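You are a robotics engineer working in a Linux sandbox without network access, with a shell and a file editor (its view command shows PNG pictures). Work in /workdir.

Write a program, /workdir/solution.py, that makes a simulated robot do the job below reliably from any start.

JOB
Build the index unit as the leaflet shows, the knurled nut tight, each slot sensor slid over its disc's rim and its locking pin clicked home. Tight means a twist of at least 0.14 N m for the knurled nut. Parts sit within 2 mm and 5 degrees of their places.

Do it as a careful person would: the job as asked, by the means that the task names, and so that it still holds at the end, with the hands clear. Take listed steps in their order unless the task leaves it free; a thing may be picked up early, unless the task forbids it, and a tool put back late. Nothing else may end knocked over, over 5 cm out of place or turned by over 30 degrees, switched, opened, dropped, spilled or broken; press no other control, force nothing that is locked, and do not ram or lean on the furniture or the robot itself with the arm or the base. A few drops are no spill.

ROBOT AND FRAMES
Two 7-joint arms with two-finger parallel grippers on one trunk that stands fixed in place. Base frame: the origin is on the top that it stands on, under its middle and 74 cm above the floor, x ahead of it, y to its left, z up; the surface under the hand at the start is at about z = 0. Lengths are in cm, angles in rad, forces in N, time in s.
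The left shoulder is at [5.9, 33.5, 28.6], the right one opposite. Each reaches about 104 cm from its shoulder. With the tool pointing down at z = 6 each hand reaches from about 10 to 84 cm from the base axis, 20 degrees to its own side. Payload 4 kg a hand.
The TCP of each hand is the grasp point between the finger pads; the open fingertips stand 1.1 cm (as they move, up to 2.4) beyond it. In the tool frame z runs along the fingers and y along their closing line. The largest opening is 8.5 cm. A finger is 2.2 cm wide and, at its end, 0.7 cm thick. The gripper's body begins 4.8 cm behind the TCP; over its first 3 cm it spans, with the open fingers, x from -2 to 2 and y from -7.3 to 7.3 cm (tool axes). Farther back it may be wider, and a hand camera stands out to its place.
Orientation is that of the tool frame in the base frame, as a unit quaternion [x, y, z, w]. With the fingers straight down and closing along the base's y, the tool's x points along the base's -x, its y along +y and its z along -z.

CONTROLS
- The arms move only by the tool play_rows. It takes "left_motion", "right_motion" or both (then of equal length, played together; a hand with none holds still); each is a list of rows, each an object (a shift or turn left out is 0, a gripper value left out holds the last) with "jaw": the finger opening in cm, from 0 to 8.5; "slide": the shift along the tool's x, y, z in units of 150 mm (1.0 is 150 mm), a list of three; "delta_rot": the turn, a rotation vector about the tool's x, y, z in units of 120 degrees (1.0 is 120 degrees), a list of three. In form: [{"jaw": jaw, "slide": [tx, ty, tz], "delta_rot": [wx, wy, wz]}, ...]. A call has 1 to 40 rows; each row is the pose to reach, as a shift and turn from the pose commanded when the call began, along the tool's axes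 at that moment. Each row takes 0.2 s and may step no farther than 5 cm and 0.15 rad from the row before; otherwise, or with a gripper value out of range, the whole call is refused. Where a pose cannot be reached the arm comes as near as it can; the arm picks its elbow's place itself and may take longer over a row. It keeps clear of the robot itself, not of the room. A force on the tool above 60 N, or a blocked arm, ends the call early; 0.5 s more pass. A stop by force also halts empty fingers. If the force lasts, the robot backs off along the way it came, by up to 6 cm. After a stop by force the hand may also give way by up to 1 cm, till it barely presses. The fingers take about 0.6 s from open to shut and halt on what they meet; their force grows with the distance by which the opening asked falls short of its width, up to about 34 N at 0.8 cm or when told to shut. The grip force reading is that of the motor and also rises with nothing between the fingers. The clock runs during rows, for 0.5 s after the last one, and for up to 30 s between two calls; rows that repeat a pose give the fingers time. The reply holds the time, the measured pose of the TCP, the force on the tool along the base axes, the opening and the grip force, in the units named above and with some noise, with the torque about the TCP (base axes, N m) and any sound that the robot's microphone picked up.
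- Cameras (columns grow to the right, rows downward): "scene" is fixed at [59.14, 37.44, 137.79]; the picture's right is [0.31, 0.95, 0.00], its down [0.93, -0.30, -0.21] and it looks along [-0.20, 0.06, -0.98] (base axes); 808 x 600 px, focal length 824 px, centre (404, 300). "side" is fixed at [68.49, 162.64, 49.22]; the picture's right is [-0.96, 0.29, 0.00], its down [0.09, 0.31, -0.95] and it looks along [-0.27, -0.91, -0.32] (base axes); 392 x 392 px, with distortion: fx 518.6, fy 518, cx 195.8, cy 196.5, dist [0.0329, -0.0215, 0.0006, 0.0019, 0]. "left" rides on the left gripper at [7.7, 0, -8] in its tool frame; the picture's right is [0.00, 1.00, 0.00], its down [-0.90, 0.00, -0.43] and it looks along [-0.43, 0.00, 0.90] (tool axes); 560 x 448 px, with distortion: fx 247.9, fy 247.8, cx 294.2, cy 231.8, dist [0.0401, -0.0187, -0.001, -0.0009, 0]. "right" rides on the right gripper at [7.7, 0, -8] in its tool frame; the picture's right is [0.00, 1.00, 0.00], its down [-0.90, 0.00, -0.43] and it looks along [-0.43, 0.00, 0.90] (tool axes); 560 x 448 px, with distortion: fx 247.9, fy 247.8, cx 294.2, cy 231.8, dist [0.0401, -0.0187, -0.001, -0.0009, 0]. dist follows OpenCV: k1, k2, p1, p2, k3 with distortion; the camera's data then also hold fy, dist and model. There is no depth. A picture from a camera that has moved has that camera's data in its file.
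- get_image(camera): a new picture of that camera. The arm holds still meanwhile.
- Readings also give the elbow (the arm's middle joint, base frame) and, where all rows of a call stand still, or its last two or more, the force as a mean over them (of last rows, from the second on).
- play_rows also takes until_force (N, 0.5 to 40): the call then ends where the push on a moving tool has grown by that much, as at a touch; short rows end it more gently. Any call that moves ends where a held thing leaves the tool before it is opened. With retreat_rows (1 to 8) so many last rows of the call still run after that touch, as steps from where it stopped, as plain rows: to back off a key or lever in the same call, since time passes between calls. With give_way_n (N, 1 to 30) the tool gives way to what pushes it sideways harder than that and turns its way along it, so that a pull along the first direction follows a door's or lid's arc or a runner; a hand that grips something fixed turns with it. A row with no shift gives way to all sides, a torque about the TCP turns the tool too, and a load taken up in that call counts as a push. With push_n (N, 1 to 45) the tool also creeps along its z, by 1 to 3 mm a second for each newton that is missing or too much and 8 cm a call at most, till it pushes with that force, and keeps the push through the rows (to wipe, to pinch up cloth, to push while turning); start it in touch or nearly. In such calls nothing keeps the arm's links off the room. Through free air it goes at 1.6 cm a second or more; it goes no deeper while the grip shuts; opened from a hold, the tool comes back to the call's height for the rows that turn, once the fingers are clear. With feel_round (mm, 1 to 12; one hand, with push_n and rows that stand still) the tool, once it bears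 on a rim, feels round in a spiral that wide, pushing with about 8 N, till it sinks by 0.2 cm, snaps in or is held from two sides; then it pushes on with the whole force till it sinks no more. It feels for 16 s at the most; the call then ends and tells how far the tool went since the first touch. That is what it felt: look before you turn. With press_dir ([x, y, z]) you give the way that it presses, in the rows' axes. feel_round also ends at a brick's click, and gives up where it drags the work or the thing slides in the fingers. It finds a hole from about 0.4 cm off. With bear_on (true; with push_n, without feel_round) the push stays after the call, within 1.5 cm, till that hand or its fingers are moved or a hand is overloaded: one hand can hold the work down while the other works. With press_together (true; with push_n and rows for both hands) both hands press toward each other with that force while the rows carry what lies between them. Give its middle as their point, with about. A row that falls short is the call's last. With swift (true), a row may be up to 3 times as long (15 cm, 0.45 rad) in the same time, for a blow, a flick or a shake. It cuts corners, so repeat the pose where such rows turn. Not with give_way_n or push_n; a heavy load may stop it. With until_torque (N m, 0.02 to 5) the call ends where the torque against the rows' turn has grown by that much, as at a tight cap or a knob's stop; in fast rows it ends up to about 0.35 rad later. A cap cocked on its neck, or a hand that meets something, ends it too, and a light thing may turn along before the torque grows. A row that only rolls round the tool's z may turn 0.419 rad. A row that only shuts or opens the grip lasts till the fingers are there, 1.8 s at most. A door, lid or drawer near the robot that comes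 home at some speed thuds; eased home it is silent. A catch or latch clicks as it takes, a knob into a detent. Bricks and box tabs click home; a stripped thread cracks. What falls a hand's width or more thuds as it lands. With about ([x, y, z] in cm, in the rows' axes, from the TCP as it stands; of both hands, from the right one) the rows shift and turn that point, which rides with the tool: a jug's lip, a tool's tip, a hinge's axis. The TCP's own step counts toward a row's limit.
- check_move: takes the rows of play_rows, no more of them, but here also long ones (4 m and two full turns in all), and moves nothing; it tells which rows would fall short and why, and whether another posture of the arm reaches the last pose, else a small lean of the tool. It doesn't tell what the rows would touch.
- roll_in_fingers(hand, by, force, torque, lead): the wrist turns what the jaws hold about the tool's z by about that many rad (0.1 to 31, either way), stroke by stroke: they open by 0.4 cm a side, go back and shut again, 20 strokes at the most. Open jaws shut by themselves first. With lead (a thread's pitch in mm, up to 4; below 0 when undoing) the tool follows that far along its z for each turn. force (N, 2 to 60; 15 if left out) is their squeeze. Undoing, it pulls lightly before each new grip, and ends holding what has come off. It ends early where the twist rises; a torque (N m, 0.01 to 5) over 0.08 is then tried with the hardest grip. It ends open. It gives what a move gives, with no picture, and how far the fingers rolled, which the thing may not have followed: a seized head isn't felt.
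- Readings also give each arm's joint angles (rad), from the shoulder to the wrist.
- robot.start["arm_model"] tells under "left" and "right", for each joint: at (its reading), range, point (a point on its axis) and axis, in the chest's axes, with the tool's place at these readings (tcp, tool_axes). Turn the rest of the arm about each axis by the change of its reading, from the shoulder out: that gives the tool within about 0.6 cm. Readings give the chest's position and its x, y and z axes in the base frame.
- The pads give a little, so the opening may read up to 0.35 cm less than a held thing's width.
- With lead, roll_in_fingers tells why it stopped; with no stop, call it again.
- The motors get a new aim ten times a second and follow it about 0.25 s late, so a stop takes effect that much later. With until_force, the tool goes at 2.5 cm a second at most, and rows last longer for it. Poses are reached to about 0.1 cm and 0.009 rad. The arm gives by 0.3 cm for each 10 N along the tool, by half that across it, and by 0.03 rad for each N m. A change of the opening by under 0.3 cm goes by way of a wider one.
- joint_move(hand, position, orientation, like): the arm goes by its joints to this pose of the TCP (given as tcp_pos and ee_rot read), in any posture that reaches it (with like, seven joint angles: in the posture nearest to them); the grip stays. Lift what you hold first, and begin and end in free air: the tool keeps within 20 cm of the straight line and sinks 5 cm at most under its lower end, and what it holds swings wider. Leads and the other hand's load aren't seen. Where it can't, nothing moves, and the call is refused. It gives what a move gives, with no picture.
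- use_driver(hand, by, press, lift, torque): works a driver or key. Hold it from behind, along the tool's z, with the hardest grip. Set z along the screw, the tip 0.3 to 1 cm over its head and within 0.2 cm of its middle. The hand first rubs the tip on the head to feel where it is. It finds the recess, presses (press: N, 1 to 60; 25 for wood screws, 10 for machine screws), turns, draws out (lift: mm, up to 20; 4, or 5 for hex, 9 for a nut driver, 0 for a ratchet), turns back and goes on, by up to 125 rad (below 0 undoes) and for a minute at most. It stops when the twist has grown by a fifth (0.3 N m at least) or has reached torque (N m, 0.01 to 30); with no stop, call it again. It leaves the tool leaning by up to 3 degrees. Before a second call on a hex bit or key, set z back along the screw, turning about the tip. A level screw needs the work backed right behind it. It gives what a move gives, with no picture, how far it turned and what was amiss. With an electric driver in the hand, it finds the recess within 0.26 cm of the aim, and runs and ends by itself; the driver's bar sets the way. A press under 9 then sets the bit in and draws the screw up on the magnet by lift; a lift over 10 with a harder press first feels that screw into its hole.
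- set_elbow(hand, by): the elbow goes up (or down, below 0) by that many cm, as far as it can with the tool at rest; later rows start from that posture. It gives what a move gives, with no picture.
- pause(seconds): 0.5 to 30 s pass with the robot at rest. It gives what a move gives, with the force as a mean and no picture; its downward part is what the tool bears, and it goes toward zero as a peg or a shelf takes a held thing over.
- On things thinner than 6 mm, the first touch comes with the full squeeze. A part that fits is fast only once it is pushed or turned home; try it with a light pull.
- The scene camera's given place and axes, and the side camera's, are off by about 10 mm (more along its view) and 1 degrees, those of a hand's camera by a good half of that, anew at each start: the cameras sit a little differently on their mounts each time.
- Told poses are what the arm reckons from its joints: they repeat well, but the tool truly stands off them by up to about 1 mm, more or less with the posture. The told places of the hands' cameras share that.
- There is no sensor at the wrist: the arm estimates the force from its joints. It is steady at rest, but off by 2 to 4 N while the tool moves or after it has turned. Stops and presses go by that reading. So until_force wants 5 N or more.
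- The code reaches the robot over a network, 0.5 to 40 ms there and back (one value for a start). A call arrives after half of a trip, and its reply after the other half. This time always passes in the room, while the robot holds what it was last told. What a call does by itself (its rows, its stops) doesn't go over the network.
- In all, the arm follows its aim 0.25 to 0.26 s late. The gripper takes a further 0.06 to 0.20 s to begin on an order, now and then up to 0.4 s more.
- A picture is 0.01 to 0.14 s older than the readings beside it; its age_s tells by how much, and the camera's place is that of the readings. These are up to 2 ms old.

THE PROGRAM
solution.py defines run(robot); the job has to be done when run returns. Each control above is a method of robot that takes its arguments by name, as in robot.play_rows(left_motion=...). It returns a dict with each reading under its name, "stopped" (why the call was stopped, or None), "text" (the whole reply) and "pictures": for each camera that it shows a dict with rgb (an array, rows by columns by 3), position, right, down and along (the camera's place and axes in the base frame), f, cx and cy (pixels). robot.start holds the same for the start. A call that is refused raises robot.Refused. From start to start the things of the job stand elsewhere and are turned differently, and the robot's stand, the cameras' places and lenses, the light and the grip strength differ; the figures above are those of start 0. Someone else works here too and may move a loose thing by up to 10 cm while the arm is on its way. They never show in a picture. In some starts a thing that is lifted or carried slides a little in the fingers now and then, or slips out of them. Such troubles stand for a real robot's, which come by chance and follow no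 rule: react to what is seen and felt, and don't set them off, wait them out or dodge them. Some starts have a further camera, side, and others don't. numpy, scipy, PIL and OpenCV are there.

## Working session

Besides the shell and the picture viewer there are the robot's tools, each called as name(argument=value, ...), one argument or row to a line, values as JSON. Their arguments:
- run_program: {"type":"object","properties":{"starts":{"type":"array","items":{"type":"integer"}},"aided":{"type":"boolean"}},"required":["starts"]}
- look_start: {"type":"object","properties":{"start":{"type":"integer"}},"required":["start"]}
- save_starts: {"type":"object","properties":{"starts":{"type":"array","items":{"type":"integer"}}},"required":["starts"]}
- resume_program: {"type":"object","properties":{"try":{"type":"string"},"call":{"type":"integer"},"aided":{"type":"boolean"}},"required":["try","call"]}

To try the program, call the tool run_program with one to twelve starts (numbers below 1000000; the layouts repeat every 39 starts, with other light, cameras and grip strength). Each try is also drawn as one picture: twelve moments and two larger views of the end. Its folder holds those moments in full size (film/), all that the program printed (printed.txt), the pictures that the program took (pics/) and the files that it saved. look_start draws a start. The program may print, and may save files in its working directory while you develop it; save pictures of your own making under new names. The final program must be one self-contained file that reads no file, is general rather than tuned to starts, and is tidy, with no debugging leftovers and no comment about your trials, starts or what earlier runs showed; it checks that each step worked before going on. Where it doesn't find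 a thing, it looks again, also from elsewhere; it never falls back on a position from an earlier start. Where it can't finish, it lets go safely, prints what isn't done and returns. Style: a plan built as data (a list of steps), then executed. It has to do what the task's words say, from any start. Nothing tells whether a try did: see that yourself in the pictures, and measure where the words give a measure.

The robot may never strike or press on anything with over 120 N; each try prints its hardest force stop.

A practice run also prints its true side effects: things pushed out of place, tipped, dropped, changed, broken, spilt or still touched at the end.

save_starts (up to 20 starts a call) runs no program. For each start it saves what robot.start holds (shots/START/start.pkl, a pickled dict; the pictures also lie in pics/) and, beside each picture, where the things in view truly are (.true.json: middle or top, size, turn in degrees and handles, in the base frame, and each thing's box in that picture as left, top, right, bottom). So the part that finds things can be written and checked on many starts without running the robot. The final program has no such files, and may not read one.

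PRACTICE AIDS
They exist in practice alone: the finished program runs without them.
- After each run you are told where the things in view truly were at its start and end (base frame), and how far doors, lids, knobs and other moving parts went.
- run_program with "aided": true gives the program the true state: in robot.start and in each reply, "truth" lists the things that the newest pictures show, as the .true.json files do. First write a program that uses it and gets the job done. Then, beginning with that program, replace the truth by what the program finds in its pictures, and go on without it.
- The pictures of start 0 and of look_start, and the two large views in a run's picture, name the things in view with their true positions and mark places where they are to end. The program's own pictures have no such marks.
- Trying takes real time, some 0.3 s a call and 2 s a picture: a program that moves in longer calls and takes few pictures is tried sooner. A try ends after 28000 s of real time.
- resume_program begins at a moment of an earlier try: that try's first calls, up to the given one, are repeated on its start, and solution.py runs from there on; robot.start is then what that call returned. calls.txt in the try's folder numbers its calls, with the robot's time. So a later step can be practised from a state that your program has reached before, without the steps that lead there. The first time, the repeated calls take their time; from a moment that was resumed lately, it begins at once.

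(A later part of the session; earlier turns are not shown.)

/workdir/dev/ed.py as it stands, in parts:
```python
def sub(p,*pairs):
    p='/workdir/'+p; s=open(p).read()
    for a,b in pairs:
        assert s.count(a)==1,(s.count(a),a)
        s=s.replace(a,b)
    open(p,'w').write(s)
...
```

```bash
cd /workdir && cat src/70_job.py
```

```text
# ------------------------------------------------------------------- parts

class Part(NamedTuple):
    name: str
    shape: Shape
    kind: str  # ring, rod, pin and nut fit at any turn; keyed has a D bore; a sensor slides along its channel
    seat: np.ndarray  # its place on the plate
    entry: float  # how far above its seat it may first meet something
    width: float  # across the grip
    grip: float  # the fingertips' height above its foot
    push: float = 9  # the force that seats it, N


class Grip(NamedTuple):
    tool: np.ndarray
    width: float


PARTS = [
    Part('bearing', BEARING, 'ring', pose(z=1.7), 0.8, 3.2, 0.95, 12),
    Part('shaft', SHAFT, 'rod', pose(z=1.8), 1.5, 1.15, 3.0),
    Part('pulley', PULLEY, 'keyed', pose(z=4.1), 5.9, 4.0, 0.3),
    Part('slotted disc', SLOTTED_DISC, 'keyed', pose(z=5.9), 4.1, 2.4, 0.33),
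    Part('spacer', SPACER, 'ring', pose(z=7.0), 3.0, 2.0, 0.2),
    Part('home disc', HOME_DISC, 'keyed', pose(z=8.0), 2.0, 2.4, 0.33),
    Part('nut', NUT, 'nut', pose(z=9.9), 0.1, 2.6, 0.35, 6),
    Part('short sensor', SHORT_SENSOR, 'sensor', pose(3.73, 0, 1.2), 0.3, 2.0, 3.4),
    Part('tall sensor', TALL_SENSOR, 'sensor', pose(-3.73, 0, 1.2, 180), 0.3, 2.0, 4.8),
    Part('first pin', PIN, 'pin', pose(6.1, 0, 0.4), 1.8, 1.5, 2.1, 20),
    Part('second pin', PIN, 'pin', pose(-6.1, 0, 0.4), 1.8, 1.5, 2.1, 20)]
PART = {part.name: part for part in PARTS}
# Colourful parts are found first, so that the plain ones are not taken for them.
FINDING_ORDER = sorted(PARTS, key=lambda part: (part.shape.painted[0].paint == 'steel', -part.width))

ATTEMPTS = 8
TILTS = [0, 5, -5, 12, -12, 22, -22, 32, -32, 45, -45, 55, -55, -62]
PAD = 1.1  # half a finger's width
OPENING = 1.4  # how much wider than a part the fingers come down round it
RUN_IN = 2.5  # how far behind its seat a sensor is set down
STROKE, PITCH, NUT_HOME, NUT_PRESS, PRESS_JAW = 260, 0.125, 9.15, 42, 1.45
NUDGES = [(0, 0)] + [radius * unit(np.radians(angle)) for radius, step in ((0.1, 90), (0.2, 45), (0.32, 30))
                     for angle in range(0, 360, step)]


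def slant(tool):
    return 180 - lean(tool)


def stands(frame):
    return lean(frame) < 35


def upside_down(frame):
    return lean(frame) > 145


def standing_handles(part, frame, corner):
    """Where a standing part can be gripped: the pads' middle, the hand's yaws from there, and the width."""
    places = [(0, part.grip, range(0, 360, 15))]
    if part.kind == 'sensor':
        places = [(0.55, part.grip, (0, 180)), (0.9, part.grip, (0, 180)), (-0.15, part.grip + 0.8, (0, 180)),
                  (3.1, 0.35, (0, 180)), (-0.55, part.grip, (90, 270))]
    return [(frame @ pose(x, 0, z + corner), yaws, part.width) for x, z, yaws in places]


def fallen_handles(part, frame, corner):
    """The same for a part that lies on its side or on its head."""
    shape, x = part.shape, -0.55 if part.kind == 'sensor' else 0
    places = [(min(part.grip + corner, shape.height - 0.1), (0, 180), part.width)]
    if upside_down(frame):
        places = [(shape.height, range(0, 360, 45), np.ptp(shape.points[:, 0]))]
    elif part.kind == 'pin':
        places.append((shape.height / 2, (90, 270), shape.height))
    for z, yaws, width in places:
        point = apply(frame, [x, 0, z])
        ground = max(shape.heights(frame).min(), point[2] - part.width / 2 - 0.3)
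        for room in 0.15, 0.4:
            yield pose(*point[:2], ground + room + corner, heading(frame[:, 0 if upside_down(frame) else 2])), yaws, width


def grips(part, frame, tilt):
    """The grips with that tilt on the part. A tilted pad reaches lower, with its corner."""
    corner = PAD * np.abs(unit(np.radians(tilt))).sum()
    for middle, yaws, width in (standing_handles if stands(frame) else fallen_handles)(part, frame, corner):
        for yaw in yaws:
            yield Grip(middle @ tool_pose([0, 0, 0], yaw, tilt) @ pose(z=PAD - fingertip(width)), width)


class Handler:
    """Finds parts, picks them up and puts them in their places, with the left arm."""

    def __init__(self, robot):
        self.arm, self.idle_arm = Arm(robot, 'left'), Arm(robot, 'right')
        self.bench = Bench(self.arm)
        self.loose = set(PART)
        self.hold = None  # the held part's pose in the tool's frame
        self.flat = 0.0  # the shaft's turn on the plate

    def plate(self):
        return self.bench.frame('plate')

    def wound(self, tool):
        """How far the wrist is wound from the middle of its range."""
        return wrap(heading(-tool[:, 0]) - self.bench.easy_yaw(tool[:, 3]))

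    # ---- finding a part

    def guesses(self, part):
        """Frames where the part may be: where it was last, then nearby, then anywhere."""
        bench = self.bench

        def likely(views, area):
            return [frame for score, frame in bench.sightings(part.name, part.shape, views, area) if score > 0.1]

        if part.name in bench.things:
            last = bench.frame(part.name)
            yield last
            views = [view for yaw in (-90, 90) for view in bench.views_over(last[:3, 3] * [1, 1, 0], 28, yaw)]
            yield from likely(views, around(last, 20))[:5]
        yield from likely(bench.survey(), TABLE)

    def examine(self, part, guess):
        """Looks for the part from close by: its likeness, its frame, and the views."""
        bench, shape, seat = self.bench, part.shape, self.plate() @ part.seat
        bench.things[part.name] = shape, guess
        point, others = apply(guess, shape.middle), bench.others(part.name)
        views = bench.views_over(np.r_[point[:2], min(point[2], 5)], 14 + shape.height / 2)
        found = bench.sightings(part.name, shape, views, around(shift(point), 5))
        heights = np.outer(np.arange(0, part.entry + 0.1, 0.1), [0, 0, 1])
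        over_seat = settle(shape, best_fit(shape, [seat], heights, views, others), views, others, rise=0.3)
        found.append((likeness(shape, over_seat, views, others), over_seat))
        return *max(found, key=lambda sighting: sighting[0]), views

    def search(self, part):
        """Notes where the part is; gives the close views that show it."""
        tried = []
        for guess in self.guesses(part):
            if any(apart(guess, other) < 2.5 for other in tried):
                continue
            tried.append(guess)
            try:
                score, frame, views = self.examine(part, guess)
                if score > 0.2 and np.hypot(*(frame - guess)[:2, 3]) > 3:
                    score, frame, views = self.examine(part, frame)
            except OutOfReach:
                continue
            if score > 0.28:
                frame = find_turn(part.shape, frame, views) if part.kind == 'keyed' and stands(frame) else frame
                self.bench.things[part.name] = part.shape, frame
                return views
        self.bench.things.pop(part.name, None)
        raise Trouble(f'the {part.name} was not found')

    def follow_neighbours(self, part, views):
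        """Looks for the loose parts that are missing from the views; tells whether any has moved."""
        bench, moved = self.bench, False
        for name in sorted(self.loose & bench.things.keys() - {part.name}):
            if all(bench.is_gone(name, view) for view in views):
                last = bench.frame(name)
                self.search(PART[name])
                moved |= apart(last, bench.frame(name)) > 0.5
        return moved

    # ---- choosing a grip

    def seats(self, part):
        seat = self.plate() @ part.seat
        yaws = {'keyed': [self.flat], 'sensor': [0]}.get(part.kind, range(0, 360, 15))
        return [seat @ pose(yaw=yaw) for yaw in yaws]

    def seat_strain(self, part, tool, width):
        too_steep = slant(tool) > {'nut': 3, 'sensor': 35}.get(part.kind, 66)
        if too_steep or width != part.width or part.kind == 'nut' and abs(self.wound(tool) - STROKE / 2) > 8:
            return np.inf
        strain = self.bench.strain(tool, width + 1, (0, 2, part.entry + 3))
        if part.kind == 'sensor':
            behind = shift(RUN_IN * (self.plate() @ part.seat)[:3, 0]) @ tool
            strain = max(strain, self.bench.strain(behind, width, (0, 3)))
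        return strain

    def rests(self, part, postures, heights=(0,)):
        """Free places in front of the plate where a part can be set down and gripped anew."""
        spots = [self.plate() @ pose(x, y) for y, x in grid([-9, -13, -17], [-6, -12, 0, -18, 6, -24])]
        free = [spot for spot in spots if self.arm.chain.spans(tool_pose(spot[:3, 3], 0))
                and clearance(apply(spot, at_height(circle(2.5), 1)), self.bench.others(part.name)).min() > 2.5]
        postures = [part.shape.grounded(shift(-apply(posture, part.shape.middle)) @ posture) for posture in postures]
        return [spot @ pose(z=z, yaw=yaw) @ posture
                for spot in free[:2] for z, yaw in grid(heights, range(0, 360, 30)) for posture in postures]

    def rest_strain(self, part, tool, width):
        return self.bench.strain(tool, width + 1, (0, 3)) + tool[2, 3]

    def choose(self, part, places, strain):
        """The easiest grip that takes the part to one of the places, and that place; or None."""
        frame, places = self.bench.frame(part.name), np.reshape(places, (-1, 4, 4))
        best, choice, known = np.inf, None, {}
        for tilt in TILTS:
            if choice and abs(tilt) > slant(choice[0].tool) + 13:
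                break
            for grip in grips(part, frame, tilt):
                picking = self.bench.strain(grip.tool, grip.width + OPENING, (0, 2, 5, 12)) + slant(grip.tool) / 20
                tools = places @ (inverse(frame) @ grip.tool)
                level = (np.abs(tools[:, 2, 1]) < 0.3) & (tools[:, 2, 2] < -0.4) & (picking < best)
                for place, tool in zip(places[level], tools[level]):
                    key = tuple(tool.round(2).flat)
                    if key not in known:
                        known[key] = strain(part, tool, grip.width) + slant(tool) / 20
                    if picking + known[key] < best:
                        best, choice = picking + known[key], (grip, place)
        return choice

    def plan_move(self, part):
        """A grip, a place, and whether that is the part's seat.

        Otherwise the part is stood up, or tipped till it falls over by itself, or just brought into the open."""
        frame = self.bench.frame(part.name)
        direct = stands(frame) or part.kind in ('rod', 'pin')
        if direct and (choice := self.choose(part, self.seats(part), self.seat_strain)):
            return *choice, True
        tipped = [pose(pitch=75) @ pose(yaw=spin) for spin in range(0, 360, 45) if upside_down(frame)]
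        heights = [0] if stands(frame) else [0, 0.3, 0.6, 0.9]
        for postures in [np.eye(4)], tipped, [frame]:
            if choice := self.choose(part, self.rests(part, postures, heights), self.rest_strain):
                return *choice, False
        raise Trouble(f'the {part.name} cannot be gripped where it is')

    # ---- handling

    def pick(self, part, grip, views):
        """Grips the part; gives the frame where it stands."""
        arm, bench = self.arm, self.bench
        seen = bench.frame(part.name)
        arm.grip(grip.width + OPENING)
        views = [*views, bench.view_from(raised(grip.tool, part.shape.heights(seen).max() + 5 - grip.tool[2, 3]))]
        if not bench.shows(part.name, views[-1]):
            raise Trouble(f'the {part.name} is no longer there')
        frame = settle(part.shape, seen, views, bench.others(part.name), rise=0.3)
        tool = frame @ inverse(seen) @ grip.tool
        if part.kind == 'keyed' and stands(frame):
            frame = find_turn(part.shape, frame, views)
        if not arm.line(tool, 0.5, until_force=10) and apart(arm.aim, tool) > 0.3:
            raise Trouble(f'the fingers met something above the {part.name}')
        arm.grip(0)
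        if abs(arm.jaw() - grip.width) > 0.4:
            raise Trouble(f'the fingers missed the {part.name}')
        self.hold = inverse(arm.tool()) @ frame
        self.hold[1, 3] = (inverse(tool) @ frame)[1, 3]
        del bench.things[part.name]
        return frame

    def carry(self, part, place):
        """Brings the held part to just above the place."""
        self.bench.load = at_height(apply(self.hold, part.shape.points), 0.1)
        self.bench.travel(raised(place, 1.5) @ inverse(self.hold))
        self.bench.load = self.bench.load[:0]

    def check_hold(self, part):
        """Sees how the part sits in the fingers by now."""
        if self.arm.jaw() < 0.3:
            raise Trouble(f'the {part.name} slipped out')
        self.hold = held_pose(part.shape, self.hold, self.bench.view())

    def lower(self, place, height, force):
        """Lowers the held part from that height till it bears; tells how far above the place it stays."""
        tool = place @ inverse(self.hold)
        self.arm.line(raised(tool, height), 0.5)
        self.arm.line(raised(tool, -0.2 - force / 20), 0.15, until_force=force)
        return self.arm.tool()[2, 3] - tool[2, 3]

    def set_down(self, part, place):
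        self.carry(part, place)
        self.check_hold(part)
        self.lower(place, 0.6, 6)

    def put_back(self, part, home):
        """Sets the held part down where it came from, or else on any free place."""
        for place in [home] + self.rests(part, [home]):
            with suppress(OutOfReach):
                if np.isfinite(self.rest_strain(part, place @ inverse(self.hold), self.arm.jaw())):
                    return self.set_down(part, place)
        raise Stuck(f'there is nowhere to put the {part.name} down')

    def let_go(self, part):
        arm, bench = self.arm, self.bench
        if self.hold is not None:
            bench.things[part.name] = part.shape, arm.tool() @ self.hold
        self.hold, bench.load = None, bench.load[:0]
        arm.line(arm.tool())
        arm.grip(min(max(part.width, arm.jaw()) + 1, 8.5))
        arm.lift(max(part.shape.heights(bench.frame(part.name)).max() + 5 - arm.aim[2, 3], 1))

    def tries(self, part):
        """Small shifts and turns with which to feel for the way in."""
        turns = [side * angle for angle in range(12, 181, 12) for side in (1, -1)] * (part.kind == 'keyed')
        shifts, turns = [shift(nudge) for nudge in NUDGES], [pose(yaw=angle) for angle in turns]
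        return shifts[:1] + turns[:2] + shifts[1:5] + turns[2:] + shifts[5:]

    def insert(self, part, seat):
        arm, gap = self.arm, part.entry
        self.carry(part, raised(seat, part.entry))
        for attempt in self.tries(part):
            if np.isinf(self.bench.strain(seat @ attempt @ inverse(self.hold), part.width, [gap + 0.3])):
                continue
            self.check_hold(part)
            arm.sounds = ''
            gap = self.lower(seat @ attempt, gap + 0.3, part.push)
            if 'snap' in arm.sounds if part.kind == 'pin' else gap < 0.25:
                break
            arm.lift(1 if part.kind == 'pin' else 0.5)
        else:
            raise Trouble(f'the {part.name} did not go in')
        if part.kind == 'keyed':
            self.flat += heading(attempt[:, 0])
        if part.kind == 'nut':
            arm.line(raised(arm.aim, -0.4))
            arm.turn(seat[:, 3], -STROKE, PITCH * STROKE / 360)

    def slide_in(self, part, seat):
        """Feels a rail with the sensor's foot, then for the channel beside it, and slides the sensor to the stop."""
        arm, behind = self.arm, seat @ pose(RUN_IN)
        self.carry(part, raised(behind, part.entry))
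        self.check_hold(part)
        rail = self.lower(behind @ pose(y=0.4), part.entry + 0.3, part.push)
        for yaw, y in grid([0, 1.5, -1.5], [0, 0.07, -0.07, 0.14, -0.14, 0.21, -0.21]):
            arm.lift(0.3)
            gap = self.lower(behind @ pose(y=y, yaw=yaw), rail + 0.3, part.push)
            if gap < rail - 0.11:
                break
        else:
            raise Trouble(f'the {part.name} did not drop into its channel')
        in_channel = pose(0, y, gap - 0.08, yaw) @ inverse(self.hold)
        arm.line(behind @ in_channel)
        arm.line(seat @ pose(-0.2) @ in_channel, 0.2, until_force=18)
        if (inverse(seat) @ arm.tool() @ self.hold)[0, 3] > 0.35:
            arm.line(behind @ in_channel, 0.3)
            raise Trouble(f'the {part.name} did not slide home')

    def move(self, part):
        """Takes the part to its seat, or only to where it can be gripped better; tells whether it sits."""
        bench, views = self.bench, self.search(part)
        if apart(bench.frame(part.name), self.plate() @ part.seat) < 0.3 and lean(bench.frame(part.name)) < 5:
            return True
        if self.follow_neighbours(part, views):
            views = self.search(part)
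        grip, place, seated = self.plan_move(part)
        deliver = self.set_down if not seated else self.slide_in if part.kind == 'sensor' else self.insert
        try:
            home = self.pick(part, grip, views)
            try:
                deliver(part, place)
            except Trouble:
                if self.arm.jaw() > 0.3:
                    self.put_back(part, home)
                raise
        except Trouble:
            self.let_go(part)
            raise
        self.let_go(part)
        bench.things[part.name] = part.shape, place
        return seated and bench.shows(part.name, bench.view())

    def fit(self, name):
        if not any(self.move(PART[name]) for _ in range(5)):
            raise Trouble(f'no grip takes the {name} to its place')
        self.loose.remove(name)


# --------------------------------------------------------------------- job

class Builder(Handler):
    """The steps of the job."""

    def make_room(self):
        for arm, height in (self.arm, SURVEY_HEIGHT), (self.idle_arm, 40):
            arm.line(raised(arm.aim, height - arm.aim[2, 3]))
        at = self.idle_arm.chain.at
        if not self.idle_arm.swing(np.array([at[0], -0.3, 0, 1.7, 0, 1.74, at[6]])):
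            raise Trouble('the idle arm did not get out of the way')

    def look_around(self):
        self.bench.get_bearings(FINDING_ORDER)

    def views_round(self, height):
        """Views of the axis from all sides, with the fingertips at that height."""
        self.arm.grip(6)
        return [self.bench.view_from(self.over_nut(height, 6, wound)) for wound in range(-144, 145, 72)]

    def find_flat(self):
        seat, views = self.plate() @ PART['shaft'].seat, self.views_round(6.5)
        self.flat = heading((inverse(seat) @ find_turn(SHAFT, settle(SHAFT, seat, views, rise=0.3), views))[:, 0])

    def over_nut(self, height, jaw, wound=STROKE / 2):
        """The tool's pose on the axis with the fingertips at that height above the plate's foot."""
        point = apply(self.plate(), [0, 0, height + fingertip(jaw)])
        return tool_pose(point, self.bench.easy_yaw(point) + wound)

    def hover(self, tool, jaw):
        """Brings the open hand to just above that pose on the axis; on the axis it only rolls."""
        arm = self.arm
        if np.hypot(*(arm.aim - tool)[:2, 3]) < 0.7 and slant(arm.aim) < 3:
            arm.line(raised(arm.aim, tool[2, 3] + 2.5 - arm.aim[2, 3]))
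            arm.turn(arm.aim[:, 3], self.wound(tool) - self.wound(arm.aim), pace=20)
            arm.lift_elbow()
        else:
            self.bench.travel(raised(tool, 4))
        arm.line(raised(tool, 2.5), jaw=jaw)

    def turn_nut(self, height, angle, push):
        """One stroke with the fingers round the nut, whose foot is at that height."""
        arm, nut = self.arm, PART['nut']
        start = self.over_nut(height + nut.grip, nut.width, -angle / 2)
        self.hover(start, 6)
        arm.line(start, 1, until_force=10)
        arm.grip(0)
        if abs(arm.jaw() - nut.width) < 0.4:
            arm.line(raised(start, -push / 20))
            arm.turn(start[:, 3], angle, -PITCH * angle / 360 * (push > 0))
            arm.line(raised(arm.aim, push / 20))
        arm.grip(6)
        arm.line(raised(arm.aim, 2.5))

    def nut_gap(self):
        """Feels how far the nut stands above its seat."""
        top = self.over_nut(NUT_HOME + NUT.height, 1.45)
        self.hover(top, 1.45)
        self.arm.line(raised(top, -0.8), 0.12, until_force=8)
        gap = self.arm.tool()[2, 3] - top[2, 3]
        self.arm.line(raised(top, 2))
        return gap

    def run_nut_down(self):
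        """Turns the nut till it sinks no more. The push keeps the shaft from turning along."""
        gap, lead = self.nut_gap(), PITCH * STROKE / 360
        while True:
            for left in np.arange(max(gap, 0), -lead, -lead):
                self.turn_nut(NUT_HOME + max(left, 0), -STROKE, 8)
            before, gap = gap, self.nut_gap()
            if before - gap < lead / 2:
                break
        if abs(gap) > 0.3:
            raise Trouble('the nut does not run down its thread')
        self.bench.things['nut'] = NUT, self.plate() @ pose(z=NUT_HOME)

    def notch_angle(self):
        seat, views = self.plate() @ PART['home disc'].seat, self.views_round(15.5)
        others = self.bench.others('home disc')
        frame = find_notch(settle(HOME_DISC, seat, views, others, rise=0.3), views, others)
        return heading((inverse(seat) @ frame)[:, 0])

    def tighten_nut(self):
        """Pressing on the nut brakes the shaft in its bearing, while the fingertips turn the nut.

        The brake holds more than the twist that is asked for, so the nut is tight once it drags the discs along."""
        arm, top = self.arm, self.over_nut(NUT_HOME + NUT.height, PRESS_JAW)
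        before = self.notch_angle()
        self.hover(top, PRESS_JAW)
        arm.line(raised(top, 0.3))
        idle, lead, presses = arm.reading('contact_force')[2], np.array([0, 0, -1.0]), []
        for angle in [0, 0, *range(0, 161, 20)]:
            arm.line(shift(lead) @ turned(top, top[:, 3], -angle), 0.25)
            presses.append(arm.reading('contact_force')[2] - idle)
            lead += np.r_[(top - arm.tool())[:2, 3] / 2, (presses[-1] - NUT_PRESS) / 25]
            lead = np.clip(lead, [-0.5, -0.5, -2.5], 0.5)
            if arm.jaw() > PRESS_JAW + 0.5:
                break
        arm.lift(2 - lead[2], 0.3)
        if np.median(presses) < NUT_PRESS - 3 or wrap(before - self.notch_angle()) < 45:
            self.turn_nut(NUT_HOME, -90, 8)
            raise Trouble('the nut did not drag the braked shaft along')

    def aim_notch(self, tolerance, share):
        """Turns the stack by that share of the notch's error; a disc may also be off within its bore's play."""
        for _ in range(5):
            angle = self.notch_angle()
            if abs(angle) < tolerance:
                return
            self.turn_nut(NUT_HOME, -share * angle, 0)
        raise Trouble('the notch does not face the stripe')

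    def inspect(self, *names):
        views = self.views_round(17)
        for name in names:
            if sum(self.bench.shows(name, view) for view in views) < 2:
                raise Trouble(f'the {name} is no longer in its place')

    def withdraw(self):
        self.arm.lift(SURVEY_HEIGHT - self.arm.aim[2, 3], 2)


PLAN = [
    ('make room', Builder.make_room),
    ('find the parts', Builder.look_around),
    ('put the bearing into its housing', Builder.fit, 'bearing'),
    ('put the shaft into the bearing', Builder.fit, 'shaft'),
    ("find the shaft's flat", Builder.find_flat),
    ('put the pulley on the shaft', Builder.fit, 'pulley'),
    ('put the slotted disc on the shaft', Builder.fit, 'slotted disc'),
    ('put the spacer on the shaft', Builder.fit, 'spacer'),
    ('put the home disc on the shaft', Builder.fit, 'home disc'),
    ('set the nut on the thread', Builder.fit, 'nut'),
    ('run the nut down', Builder.run_nut_down),
    ('tighten the nut', Builder.tighten_nut),
    ('turn the notch toward the stripe', Builder.aim_notch, 2, 1),
    ('slide the short sensor in', Builder.fit, 'short sensor'),
    ('slide the tall sensor in', Builder.fit, 'tall sensor'),
    ('pin the short sensor', Builder.fit, 'first pin'),
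    ('pin the tall sensor', Builder.fit, 'second pin'),
    ('check the notch', Builder.aim_notch, 3.5, 0.6),
    ('check the unit', Builder.inspect, 'nut', 'short sensor', 'tall sensor', 'first pin', 'second pin'),
    ('take the hand away', Builder.withdraw)]


def carry_out(builder, step, arguments):
    """Tries a step till it works."""
    for _ in range(ATTEMPTS):
        try:
            return step(builder, *arguments)
        except Trouble as trouble:
            last = trouble
    raise Stuck(last)


def run(robot):
    builder = Builder(robot)
    for number, (_, step, *arguments) in enumerate(PLAN):
        try:
            carry_out(builder, step, arguments)
        except Stuck as reason:
            print(f'Stopped, since {reason}. Not done:', '; '.join(title for title, *_ in PLAN[number:]))
            return
    print('The index unit is built.')
```

```bash
cd /workdir && cat dev/wrap.py dev/lib.py; ls dev; ls runs | tail -50
```

```text
# ======================= development wrapper (not part of the final program)
import pickle, time, traceback, builtins
np.set_printoptions(suppress=True,precision=2,linewidth=220)
DEV=dict(truth=None,views=[],n=0,b=None,step='')
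def log(*a): builtins.print(*a,file=open('log.txt','a'))
NAMES={'bearing':'ball bearing','shaft':'index shaft','pulley':'timing pulley','spacer':'spacer ring','nut':'knurled nut','short sensor':'short slot sensor','tall sensor':'tall slot sensor','first pin':'locking pin','second pin':'locking pin'}
def tr(name,near=None):
    c=[t for t in DEV['truth'] or [] if t['name']==NAMES.get(name,name)]
    if not c: return None
    return min(c,key=lambda t:0 if near is None else np.linalg.norm(np.array(t['centre'][:2])-near[:2]))
def ts(name,near=None):
    t=tr(name,near); return '' if t is None else f"TRUE {t['centre']} y{t['yaw']} t{t['tilt']} z{t['foot_top_z'][0]}"
def fs(F): return f"{F[:3,3]} y{heading(F[:,0]):.1f} l{lean(F):.1f}"
def tf(F): return f"{F[:3,3]} y{heading(F[:,1])-90:.0f} t{np.degrees(np.arcsin(-F[2,0])):.0f}"
_call=Arm.call
def call(self,control,goal,**k):
    DEV['n']+=1
    try: return _call(self,control,goal,**k)
    finally:
        r=self.reply; DEV['truth']=r.get('truth') or DEV['truth']
        rows=k.get(self.side+'_motion'); o={a:b for a,b in k.items() if a.startswith('until')}
        if rows and 'jaw' in rows[0]: o['jaw']=round(rows[0]['jaw'],2)
        if any('out of reach' in x for x in r) and 'by' not in k: log('  SHORT',[(x,r[x]) for x in r if 'out of reach' in x],self.joints())
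        b=DEV['b']; nm=DEV.get('part')
        log('   .',DEV['n'],r['time_s'],'rows' if rows else 'swing',o or '',tf(goal),'err',(self.tool()-goal)[:3,3],'F',self.reading('contact_force'),self.reading('torque')[2],'w',self.jaw(),(r['stopped'] or '')[:40],r.get('heard') or '',ts(nm,goal[:3,3]) if nm else '',rel() if nm=='nut' else '')
Arm.call=call
_view=Arm.view
class Spy:
    def __init__(s,r): s.r=r
    def __getattr__(s,k): return getattr(s.r,k)
    def get_image(s,**k):
        g=s.r.get_image(**k); DEV['truth']=g.get('truth') or DEV['truth']; return g
def view(self,camera):
    DEV['n']+=1; v=_view(self,camera); b=DEV['b']
    who=[f.name for f in traceback.extract_stack() if f.name in dir(Builder) or f.name in('survey','get_bearings')] or ['lost']
    DEV['views'].append(dict(n=DEV['n'],who=who,part=DEV.get('part'),pic={k:x for k,x in v.picture.items() if k!='rgb'},png=cv2.imencode('.png',v.picture['rgb'])[1],tool=v.tool,jaw=v.jaw,cam=tuple(camera),truth=DEV['truth'],hold=b.hold,flat=b.flat,things={k:f for k,(s,f) in b.bench.things.items()}))
    log('   . view',len(DEV['views'])-1,'call',DEV['n'],who[-1]); return v
Arm.view=view
def trace(cls,name,show):
    f=getattr(cls,name) if cls else globals()[name]
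    def g(*a,**k):
        t=time.time(); r=f(*a,**k)
        try: log(' ',name,show(r,*a),f'({time.time()-t:.0f}s)')
        except Exception as e: log(' ',name,'??',e)
        return r
    setattr(cls,name,g) if cls else globals().__setitem__(name,g)
trace(None,'calibrate',lambda r,*a:f"{len(a[0])} {untwist(inverse(TOLD_MOUNT)@r[0].mount)*[1,1,1,57,57,57]} {r[0].gains} {fs(r[1])}")
trace(None,'sightings',lambda r,*a:str([k for k,v in globals().items() if v is a[0]][0])+' '+' | '.join(f'{s:.2f} {fs(F)}' for s,F in r[:2]))
trace(Handler,'search',lambda r,b,p:p.name+' '+fs(b.bench.frame(p.name))+' '+ts(p.name,b.bench.frame(p.name)[:3,3]))
trace(Handler,'plan_move',lambda r,b,p:f"{tf(r[0].tool)} -> {tf(r[1]@inverse(b.bench.frame(p.name))@r[0].tool)} {'' if r[2] else 'RELAY'}")
trace(None,'held_pose',lambda r,s,h,v:f"{(r-h)[:3,3]} {np.degrees(untwist(r@inverse(h))[4]):.1f} was {fs(v.tool@h)} "+ts(DEV['part'],v.tool[:3,3]))
trace(Handler,'lower',lambda r,b,*a:f"gap {r:.2f}")
trace(Handler,'move',lambda r,b,p:f"{r} "+ts(p.name,b.bench.frame(p.name)[:3,3]))
trace(Handler,'examine',lambda r,b,p,g:f"{p.name} {r[0]:.2f} {fs(r[1])}")
trace(Builder,'notch_angle',lambda r,b:f"{r:.1f} "+ts('home disc'))
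trace(Builder,'nut_gap',lambda r,b:f"{r:.2f} "+ts('nut')+' '+rel())
def rel():
    a,b=tr('nut'),tr('shaft') or tr('home disc'); return f"rel {(a['yaw']-b['yaw'])%360} {b['name'][:5]} {b['yaw']}" if a and b else ''
_find_turn=find_turn
def find_turn(shape,frame,*a):
    F=_find_turn(shape,frame,*a); t=tr([p.name for p in PARTS if p.shape is shape][0])
    e=t and wrap(heading(F[:,0])-t['yaw']); log('  find_turn','err',e and round(e,1))
    return F@pose(yaw=-e) if t and CHEAT_FLAT else F
_carry_out=carry_out
def carry_out(builder,step,arguments):
    DEV['b']=builder; DEV['part']=arguments[0] if step.__name__=='fit' else 'nut' if 'nut' in step.__name__ or 'notch' in step.__name__ else None
    def s(b,*a):
        log('STEP',step.__name__,*a,'call',DEV['n'],f"real {time.time()-DEV['t0']:.0f}")
        try:
            step(b,*a)
        except Trouble as e: log('  TROUBLE',e); raise
    r=_carry_out(builder,s,arguments)
    if STOP_AFTER in (step.__name__,*arguments): raise KeyboardInterrupt
    return r
_run=run
_init=Builder.__init__
def init(self,robot):
    _init(self,robot)
    if RESUME:
        name,n,first=RESUME; r=[r for r in pickle.load(open(f'/workdir/runs/{name}/views.pkl','rb')) if r['n']<=n][-1]
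        self.bench.camera=Camera(*r['cam']); self.flat=r['flat']; DEV['n']=n
        sh={'plate':PLATE,'leaflet':EASEL,'board':BOARD,**{p.name:p.shape for p in PARTS}}
        self.bench.things.update({k:(sh[k],F) for k,F in r['things'].items() if k in sh})
        del PLAN[:[first in p[0] for p in PLAN].index(True)]
Builder.__init__=init
def run(robot):
    DEV['t0']=time.time()
    try: _run(Spy(robot))
    except KeyboardInterrupt: pass
    except Exception: log(traceback.format_exc()); print('EXC')
    finally: log('END',DEV['n'],f"real {time.time()-DEV['t0']:.0f}"); pickle.dump(DEV['views'],open('views.pkl','wb'))
def drop(b,part,place):
    """Practice only: lets the part fall somewhere on its way."""
    rng=DEV.setdefault('rng',np.random.default_rng(int(1e4*b.bench.camera.gains[0])))
    b.bench.load=at_height(apply(b.hold,part.shape.points),0.1); goal=raised(b.arm.aim,rng.uniform(*DROP_HEIGHT))
    goal[:2,3]+=rng.uniform(0,1)**2*(b.plate()@part.seat-goal)[:2,3]
    for g in [goal@pose(pitch=rng.uniform(-DROP_TILT,DROP_TILT)) for _ in range(4)]+[goal]:
        for h in 0,4,8:
            if np.isfinite(b.bench.strain(raised(g,h),part.width+1,[0])) and b.bench.route(raised(g,h)): break
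        else: continue
        b.bench.travel(raised(g,h)); break
    else: b.arm.lift(8)
    b.arm.grip(b.arm.jaw()+.6); b.arm.grip(0); log('  DROPPED',part.name,'from',tf(b.arm.aim),ts(part.name,b.arm.aim[:3,3])); raise Trouble('dropped')
_carry=Handler.carry
def carry(self,part,place):
    if part.name in DROP: DROP.remove(part.name); drop(self,part,place)
    _carry(self,part,place)
Handler.carry=carry
def only_drops():
    def fit(b,name):
        p=PART[name]
        if name in DROP: b.move(p)
        for _ in range(4):
            b.search(p); F=b.bench.frame(name)
            if lean(F)<5 and F[2,3]<.4 or p.kind in('rod','pin') and abs(lean(F)-90)<10 and p.shape.heights(F).min()<.4: return log('  RECOVERED',name,ts(name,F[:3,3]))
            b.seats=lambda p:[]
            try: b.move(p)
            finally: del b.seats
    PLAN[2:]=[(p.name,fit,p.name) for p in PARTS]
    global _carry_out; c=_carry_out
    def _carry_out(b,s,a):
        try: c(b,s,a)
        except Stuck:
            b.loose.discard(a[0]); t=tr(a[0]); log('  LOST',a[0],ts(a[0]))
            with suppress(Trouble):
                if t and t['centre'][2]>0: b.bench.views_over(np.array(t['centre']),15)
def collect():
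    def fit(b,name):
        p=PART[name]
        for turn in range(2):
            DROP.append(name)
            with suppress(Trouble): b.move(p)
            if name in DROP: DROP.remove(name); return
            b.arm.lift(12); b.bench.view(); t=tr(name,b.arm.aim[:3,3]); b.loose.discard(name)
            if t is None or t['centre'][2]<0: b.bench.things.pop(name,None); return
            F=pose(*t['centre'],t['yaw'],t['tilt'])@shift(-p.shape.middle-[.95*(p.kind=='sensor'),0,0]); b.bench.things[name]=p.shape,F
            if t['tilt']>5 or t['foot_top_z'][0]>.4:
                with suppress(Trouble): b.bench.views_over(np.array(t['centre'])+np.r_[DEV['rng'].uniform(-1.5,1.5,2),0],15.5)
                if name in('bearing','shaft','slotted disc','spacer'): b.bench.survey()
                return
    def cheat(b):
        t=tr('shaft')
        if t: b.bench.things['shaft']=SHAFT,pose(*t['centre'][:2])
    _look=Builder.look_around
    def look_around(b):
        T=[t for t in b.arm.robot.start['truth'] if t['name']=='index shaft']; _look(b)
        if T: b.bench.things['shaft']=SHAFT,pose(*T[0]['centre'][:2])
    PLAN[1:]=[('look',look_around)]+[(p.name,fit,p.name) for p in PARTS]
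DROP=[]; DROP_TILT=0; DROP_HEIGHT=(3,11)
RESUME=None; CHEAT_FLAT=False; STOP_AFTER=None
import glob,pickle,sys,time
sys.path.insert(0,'/workdir/dev')
import __main__
for _f in sorted(glob.glob('/workdir/src/*.py')): exec(compile(open(_f).read(),_f,'exec'))
__main__.Camera=Camera
from util import sheet,crop
from lay import layout
from PIL import Image,ImageDraw
np.set_printoptions(suppress=True,precision=3,linewidth=200)
def told(p):
    C=shift(p['position']); C[:3,:3]=Rotation.from_matrix(np.c_[p['right'],p['down'],p['along']]).as_matrix(); return C
def mkview(p,mount=TOLD_MOUNT,doubt=3,off=0):
    T=told(p)@inverse(TOLD_MOUNT); T[:3,3]-=off
    return View(p,T,p.get('w',8.5),mount._replace(margin=doubt) if isinstance(mount,tuple) else Camera(mount,margin=doubt))
def overlay(v,things,size=300,half=None,dots=True,gamma=1):
    P=np.vstack([v.outline(s,f)[1] for s,f in things])
    if not len(P): return Image.new('RGB',(size,size))
    c=np.round((P.max(0)+P.min(0))/2); h=half or int(np.ptp(P,axis=0).max()/2+7)
    im=crop(v.picture['rgb'],*c,h,size,gamma); d=ImageDraw.Draw(im)
    if dots:
        for u,w in (P-c+h+.5)*size/2/h: d.rectangle([u-.6,w-.6,u+.4,w+.4],fill=(255,0,255))
    return im
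SH={'ball bearing':BEARING,'index shaft':SHAFT,'timing pulley':PULLEY,'slotted disc':SLOTTED_DISC,'spacer ring':SPACER,'home disc':HOME_DISC,'short slot sensor':SHORT_SENSOR,'tall slot sensor':TALL_SENSOR,'knurled nut':NUT,'locking pin':PIN,'shaft board':BOARD,'plate':PLATE}
def true_frame(t):
    F=pose(*t['centre'][:2],t['foot_top_z'][0],t['yaw'])
    return F@shift([-.95 if 'sensor' in t['name'] else -4 if 'board' in t['name'] else 0])
STARTS=[0,7,12,17,23,26,29,30,31,34,35,37]
def survey(i,mount=TOLD_MOUNT,doubt=20):
    s=pickle.load(open(f'/workdir/runs/025_start{i}/views.pkl','rb'))
    off=np.mean([(told(p)@inverse(TOLD_MOUNT))[:3,3]-p['cmd'][:3,3] for p in s],0)
    return [mkview(p,mount,doubt,off) for p in s]
NAMES={'bearing':'ball bearing','shaft':'index shaft','pulley':'timing pulley','spacer':'spacer ring','nut':'knurled nut','short sensor':'short slot sensor','tall sensor':'tall slot sensor','first pin':'locking pin','second pin':'locking pin'}
def recs(pat):
    out=[]
    for f in sorted(glob.glob(f'/workdir/runs/{pat}/views.pkl')):
        for k,r in enumerate(pickle.load(open(f,'rb'))): r['run']=f.split('/')[-2]; r['k']=k; out.append(r)
    return out
def V(r):
    return View(dict(r['pic'],rgb=cv2.imdecode(r['png'],1)),r['tool'],r['jaw'],Camera(*r['cam']))
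def TR(r,name=None,near=None):
    name=name or r['part']; c=[t for t in r['truth'] or [] if t['name']==NAMES.get(name,name)]
    near=r['tool'][:3,3] if near is None else near
    return min(c,key=lambda t:np.linalg.norm(np.array(t['centre'][:2])-near[:2])) if c else None
SHP={'plate':PLATE,'leaflet':EASEL,'board':BOARD,'left base':ARM_BASE,'right base':ARM_BASE,'trunk':TRUNK,**{p.name:p.shape for p in PARTS}}
def B(r):
    b=Bench.__new__(Bench); b.things={k:(SHP[k],F) for k,F in r['things'].items()}; return b
M0.npy
a1.py
a2.py
a3.py
a4.py
a5.py
all.sh
ba0.py
ba1.py
base0.py
base1.py
brief.sh
build.sh
cal0.npy
cal_survey.pkl
calls.sh
dims.py
ed.py
lay.py
lib.py
log.sh
m2.py
m3.py
mock.py
par.sh
sheet.py
slides.py
survey0.py
t1.py
t10.py
t11.py
t12.py
t13.py
t2.py
t3.py
t4.py
t5.py
t6.py
t7.py
t8.py
t9.py
two.sh
util.py
v1.py
v2.py
v3.py
wrap.py
023_start0
024_start0
025_start0
025_start12
025_start17
025_start23
025_start26
025_start29
025_start30
025_start31
025_start34
025_start35
025_start37
025_start7
026_start12
027_start25
028_start25
029_start25
030_start20
030_start25
031_start20
031_start25
032_start25
033_start20
033_start25
034_start25
035_start25
036_start25
037_start0
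037_start13
037_start17
037_start29
037_start30
037_start31
037_start35
037_start37
037_start4
037_start7
038_start1
038_start2
038_start3
038_start5
038_start6
038_start8
039_start1
039_start2
039_start3
039_start5
039_start6
039_start9
```

```bash
cd /workdir && for f in t12.py t13.py par.sh sheet.py brief.sh calls.sh ed.py lay.py; do echo "--- $f"; cat dev/$f; done
```

```text
--- t12.py
# initial survey: all parts
from lib import *
runs=[f[:-10] for f in sorted(glob.glob(f'/workdir/runs/{sys.argv[3]}/views.pkl'))]
for f in runs[int(sys.argv[1])::2]:
    R=recs(f.split('/')[-1]); r=[r for r in R if r['who'][0] not in('look_around','get_bearings')][0]
    vs=[V(dict(q,cam=r['cam'])) for q in R[:9]]; b=B(r); T=[t for q in R[:9] for t in q['truth']]; out=''
    names=sys.argv[2].split(',') if sys.argv[2]!='all' else [p.name for p in FINDING_ORDER]
    for n in names: b.things.pop(n,None)
    for n in names:
        t0=time.time(); S=sightings(SHP[n],vs,TABLE,b.others(n))
        ok=[any(np.linalg.norm(apply(F,SHP[n].middle+[.95*('sensor' in n),0,0])-t['centre'])<.5 for t in T if t['name']==NAMES.get(n,n)) for s,F in S]
        b.things[n]=SHP[n],S[0][1]; g=max([s for (s,F),o in zip(S,ok) if o]+[0]); bad=[(s,F) for (s,F),o in zip(S,ok) if not o]+[(0,np.eye(4))]
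        if len(names)<4 or g<bad[0][0]+.15: out+=f' | {n[:5]} {g:.2f} vs {bad[0][0]:.2f} {bad[0][1][:2,3].round()} l{lean(bad[0][1]):.0f} {time.time()-t0:.0f}s'
    print(r['run'],out,flush=True)
--- t13.py
# close pairs on fallen parts
from lib import *
cases=[]
for f in sorted(glob.glob(f'/workdir/runs/{sys.argv[2]}/views.pkl')):
    R=recs(f.split('/')[-2])
    for a,c in zip(R,R[1:]):
        t=a['part'] and TR(a)
        if t and a['who']==c['who'] and abs(apart(a['tool'],c['tool'])-10)<.3 and (t['tilt']>5 or t['foot_top_z'][0]>.4):
            C=(a['tool']+c['tool'])/2@TOLD_MOUNT
            if C[2,3]<26 and np.linalg.norm(C[:2,3]-t['centre'][:2])<6: cases.append((a,c,t))
ims=[]; seen=set(); k=0
for a,c,t in cases:
    key=(a['run'],tuple(t['centre']))
    if key in seen: continue
    seen.add(key); k+=1
    if k%2!=int(sys.argv[1]): continue
    b=B(a); n=a['part']; S=SHP[n]; vs=[V(a),V(c)]; t0=time.time(); found=b.sightings(n,S,vs,around(shift(np.array(t['centre'])+[1.1,-.9,0]),5))
    err=lambda F:apply(F,S.middle+[.95*('sensor' in n),0,0])-t['centre']
    s,F=(found+[(0,shift(t['centre']))])[0]; alt=[x for x in found if apart(x[1],F)>.8 or abs(lean(x[1])-lean(F))>30]+[(0,F)]
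    print(a['run'][:3]+a['run'][9:],a['n'],n,'true t',t['tilt'],'z',t['centre'][2],'| %.2f'%s,err(F).round(1),'l%.0f'%lean(F),'alt %.2f l%.0f'%(alt[0][0],lean(alt[0][1])),'%.0fs'%(time.time()-t0),flush=True)
    ims.append(overlay(vs[0],[(S,F)],size=160))
pickle.dump(ims,open(f'/tmp/ims{sys.argv[1]}.pkl','wb'))
--- par.sh
#!/bin/bash
s=$1; shift; cd /workdir; export OMP_NUM_THREADS=1 OPENBLAS_NUM_THREADS=1
python3 dev/$s 0 "$@" > /tmp/o0 2>&1 & python3 dev/$s 1 "$@" > /tmp/o1 2>&1; wait; cat /tmp/o0 /tmp/o1
--- sheet.py
from lib import *
sheet(sum([pickle.load(open(f'/tmp/ims{i}.pkl','rb')) for i in (0,1)],[]),8,'/tmp/a.png')
--- brief.sh
#!/bin/bash
# brief.sh run from-pattern lines
grep -v '^   \.' /workdir/runs/$1/log.txt | sed -n "/$2/,\$p" | grep -v '^  sightings' | sed 's/  */ /g; s/, / /g; s/\[ /[/g; s/ call [0-9]* real.*//; s/TRUE/T/' | cut -c1-${4:-150} | head -${3:-40}
--- calls.sh
#!/bin/bash
# calls.sh run from to
awk -v a=$2 -v b=$3 '$1=="." && $2+0>=a && $2+0<=b' /workdir/runs/$1/log.txt | sed 's/^   \. //; s/  */ /g; s/rows //; s/TRUE //; s/until_//; s/, / /g; s/\[ /[/g'
--- ed.py
def sub(p,*pairs):
    p='/workdir/'+p; s=open(p).read()
    for a,b in pairs:
        assert s.count(a)==1,(s.count(a),a)
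        s=s.replace(a,b)
    open(p,'w').write(s)
def between(p,a,b,new):
    p='/workdir/'+p; s=open(p).read(); i=s.index(a); j=s.index(b,i+1) if b else len(s)
    open(p,'w').write(s[:i]+new+s[j:])
--- lay.py
import json,glob,numpy as np
def layout(i):
    out=[]
    for f in glob.glob(f'/workdir/shots/{i}/pics/*.true.json'):
        for t in json.load(open(f))['things']:
            if not any(o['name']==t['name'] and o['centre']==t['centre'] for o in out): out.append(t)
    return out
if __name__=='__main__':
  from PIL import Image,ImageDraw
  im=Image.new('RGB',(1200,1200),'white'); d=ImageDraw.Draw(im)
  P=lambda x,y:((x+10)*13,1200-(y+10)*13)
  col={'pin':'green','short':'blue','tall':'orange','index shaft':'black','board':'grey','leaflet':'pink'}
  for r in (4.6,15,23): d.ellipse([*P(6-r,33+r),*P(6+r,33-r)],outline='red')
  d.ellipse([*P(6-73,-33+73),*P(6+73,-33-73)],outline='blue')
  for i in range(39):
    L=layout(i); s=[]
    for t in L:
        c=t['centre']; r=np.hypot(c[0]-6,c[1]-33)
        k=[v for n,v in col.items() if n in t['name']]+['red']
        u,v=P(*c[:2]); d.ellipse([u-4,v-4,u+4,v+4],fill=k[0]); d.text((u+4,v),str(i),fill=k[0])
        if r<24 and 'board' not in t['name']: s.append(f"{t['name'].replace('slot sensor','').replace('locking ','')}({c[0]},{c[1]}) r{r:.0f}/{np.hypot(c[0]-6,c[1]+33):.0f}")
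    parts=[t for t in L if 'board' not in t['name'] and 'leaf' not in t['name']]
    gap=min((np.hypot(*(np.array(a['centre'])-b['centre'])[:2]),a['name'][:9],b['name'][:9]) for a in parts for b in parts if a is not b)
    print(i,len(L),round(gap[0],1),gap[1:],s)
  im.save('pics/a.png')
```

View /workdir/start0/pics/000_scene.png

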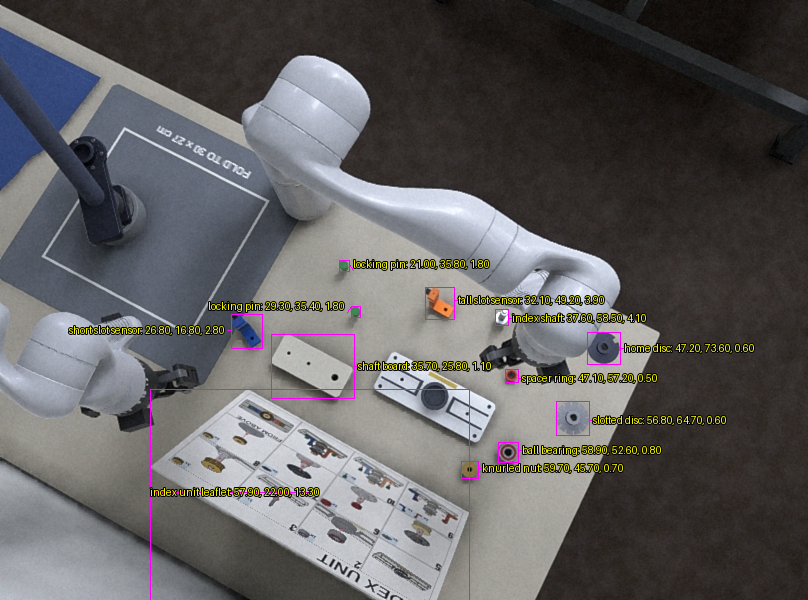

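```bash
cd /workdir && python3 - <<'E'
exec(open('dev/ed.py').read())
sub('dev/t12.py',("r['who'][0] not in","(r['who']+['x'])[0] not in"))
E
time dev/par.sh t12.py all '03[789]*'
```

```text
037_start0  | home  0.45 vs 0.37 [57. 65.] l0 2s
037_start17 
037_start30  | home  0.47 vs 0.38 [58. 55.] l0 2s | shaft 0.25 vs 0.13 [35. 35.] l0 10s
037_start37  | home  0.44 vs 0.30 [27. 49.] l0 2s
037_start7  | home  0.40 vs 0.30 [39. 43.] l0 3s
038_start2  | home  0.40 vs 0.30 [31. 43.] l0 2s | shaft 0.23 vs 0.15 [27. 11.] l0 11s
038_start5 
038_start8 
039_start2  | home  0.40 vs 0.30 [31. 43.] l0 2s | shaft 0.26 vs 0.16 [27. 11.] l0 11s
039_start5 
039_start9  | home  0.52 vs 0.40 [66. 60.] l0 2s | shaft 0.34 vs 0.19 [72. 47.] l0 12s
037_start13  | home  0.40 vs 0.38 [55. 37.] l0 2s
037_start29  | home  0.46 vs 0.33 [42. 29.] l0 2s
037_start35  | secon 0.23 vs 0.09 [16. 25.] l180 2s
037_start4  | home  0.43 vs 0.31 [38. 49.] l0 2s
038_start1  | home  0.44 vs 0.37 [42. 52.] l0 2s | shaft 0.26 vs 0.13 [67. 37.] l0 12s
038_start3  | home  0.41 vs 0.38 [58. 53.] l0 2s
038_start6  | home  0.45 vs 0.37 [50. 57.] l0 2s
039_start1  | home  0.44 vs 0.37 [42. 52.] l0 2s | shaft 0.27 vs 0.12 [36. 34.] l0 10s
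039_start3  | home  0.42 vs 0.37 [58. 53.] l0 2s
039_start6  | home  0.45 vs 0.37 [50. 57.] l0 2s
real	8m54.644s
user	16m42.860s
sys	0m1.805s
```

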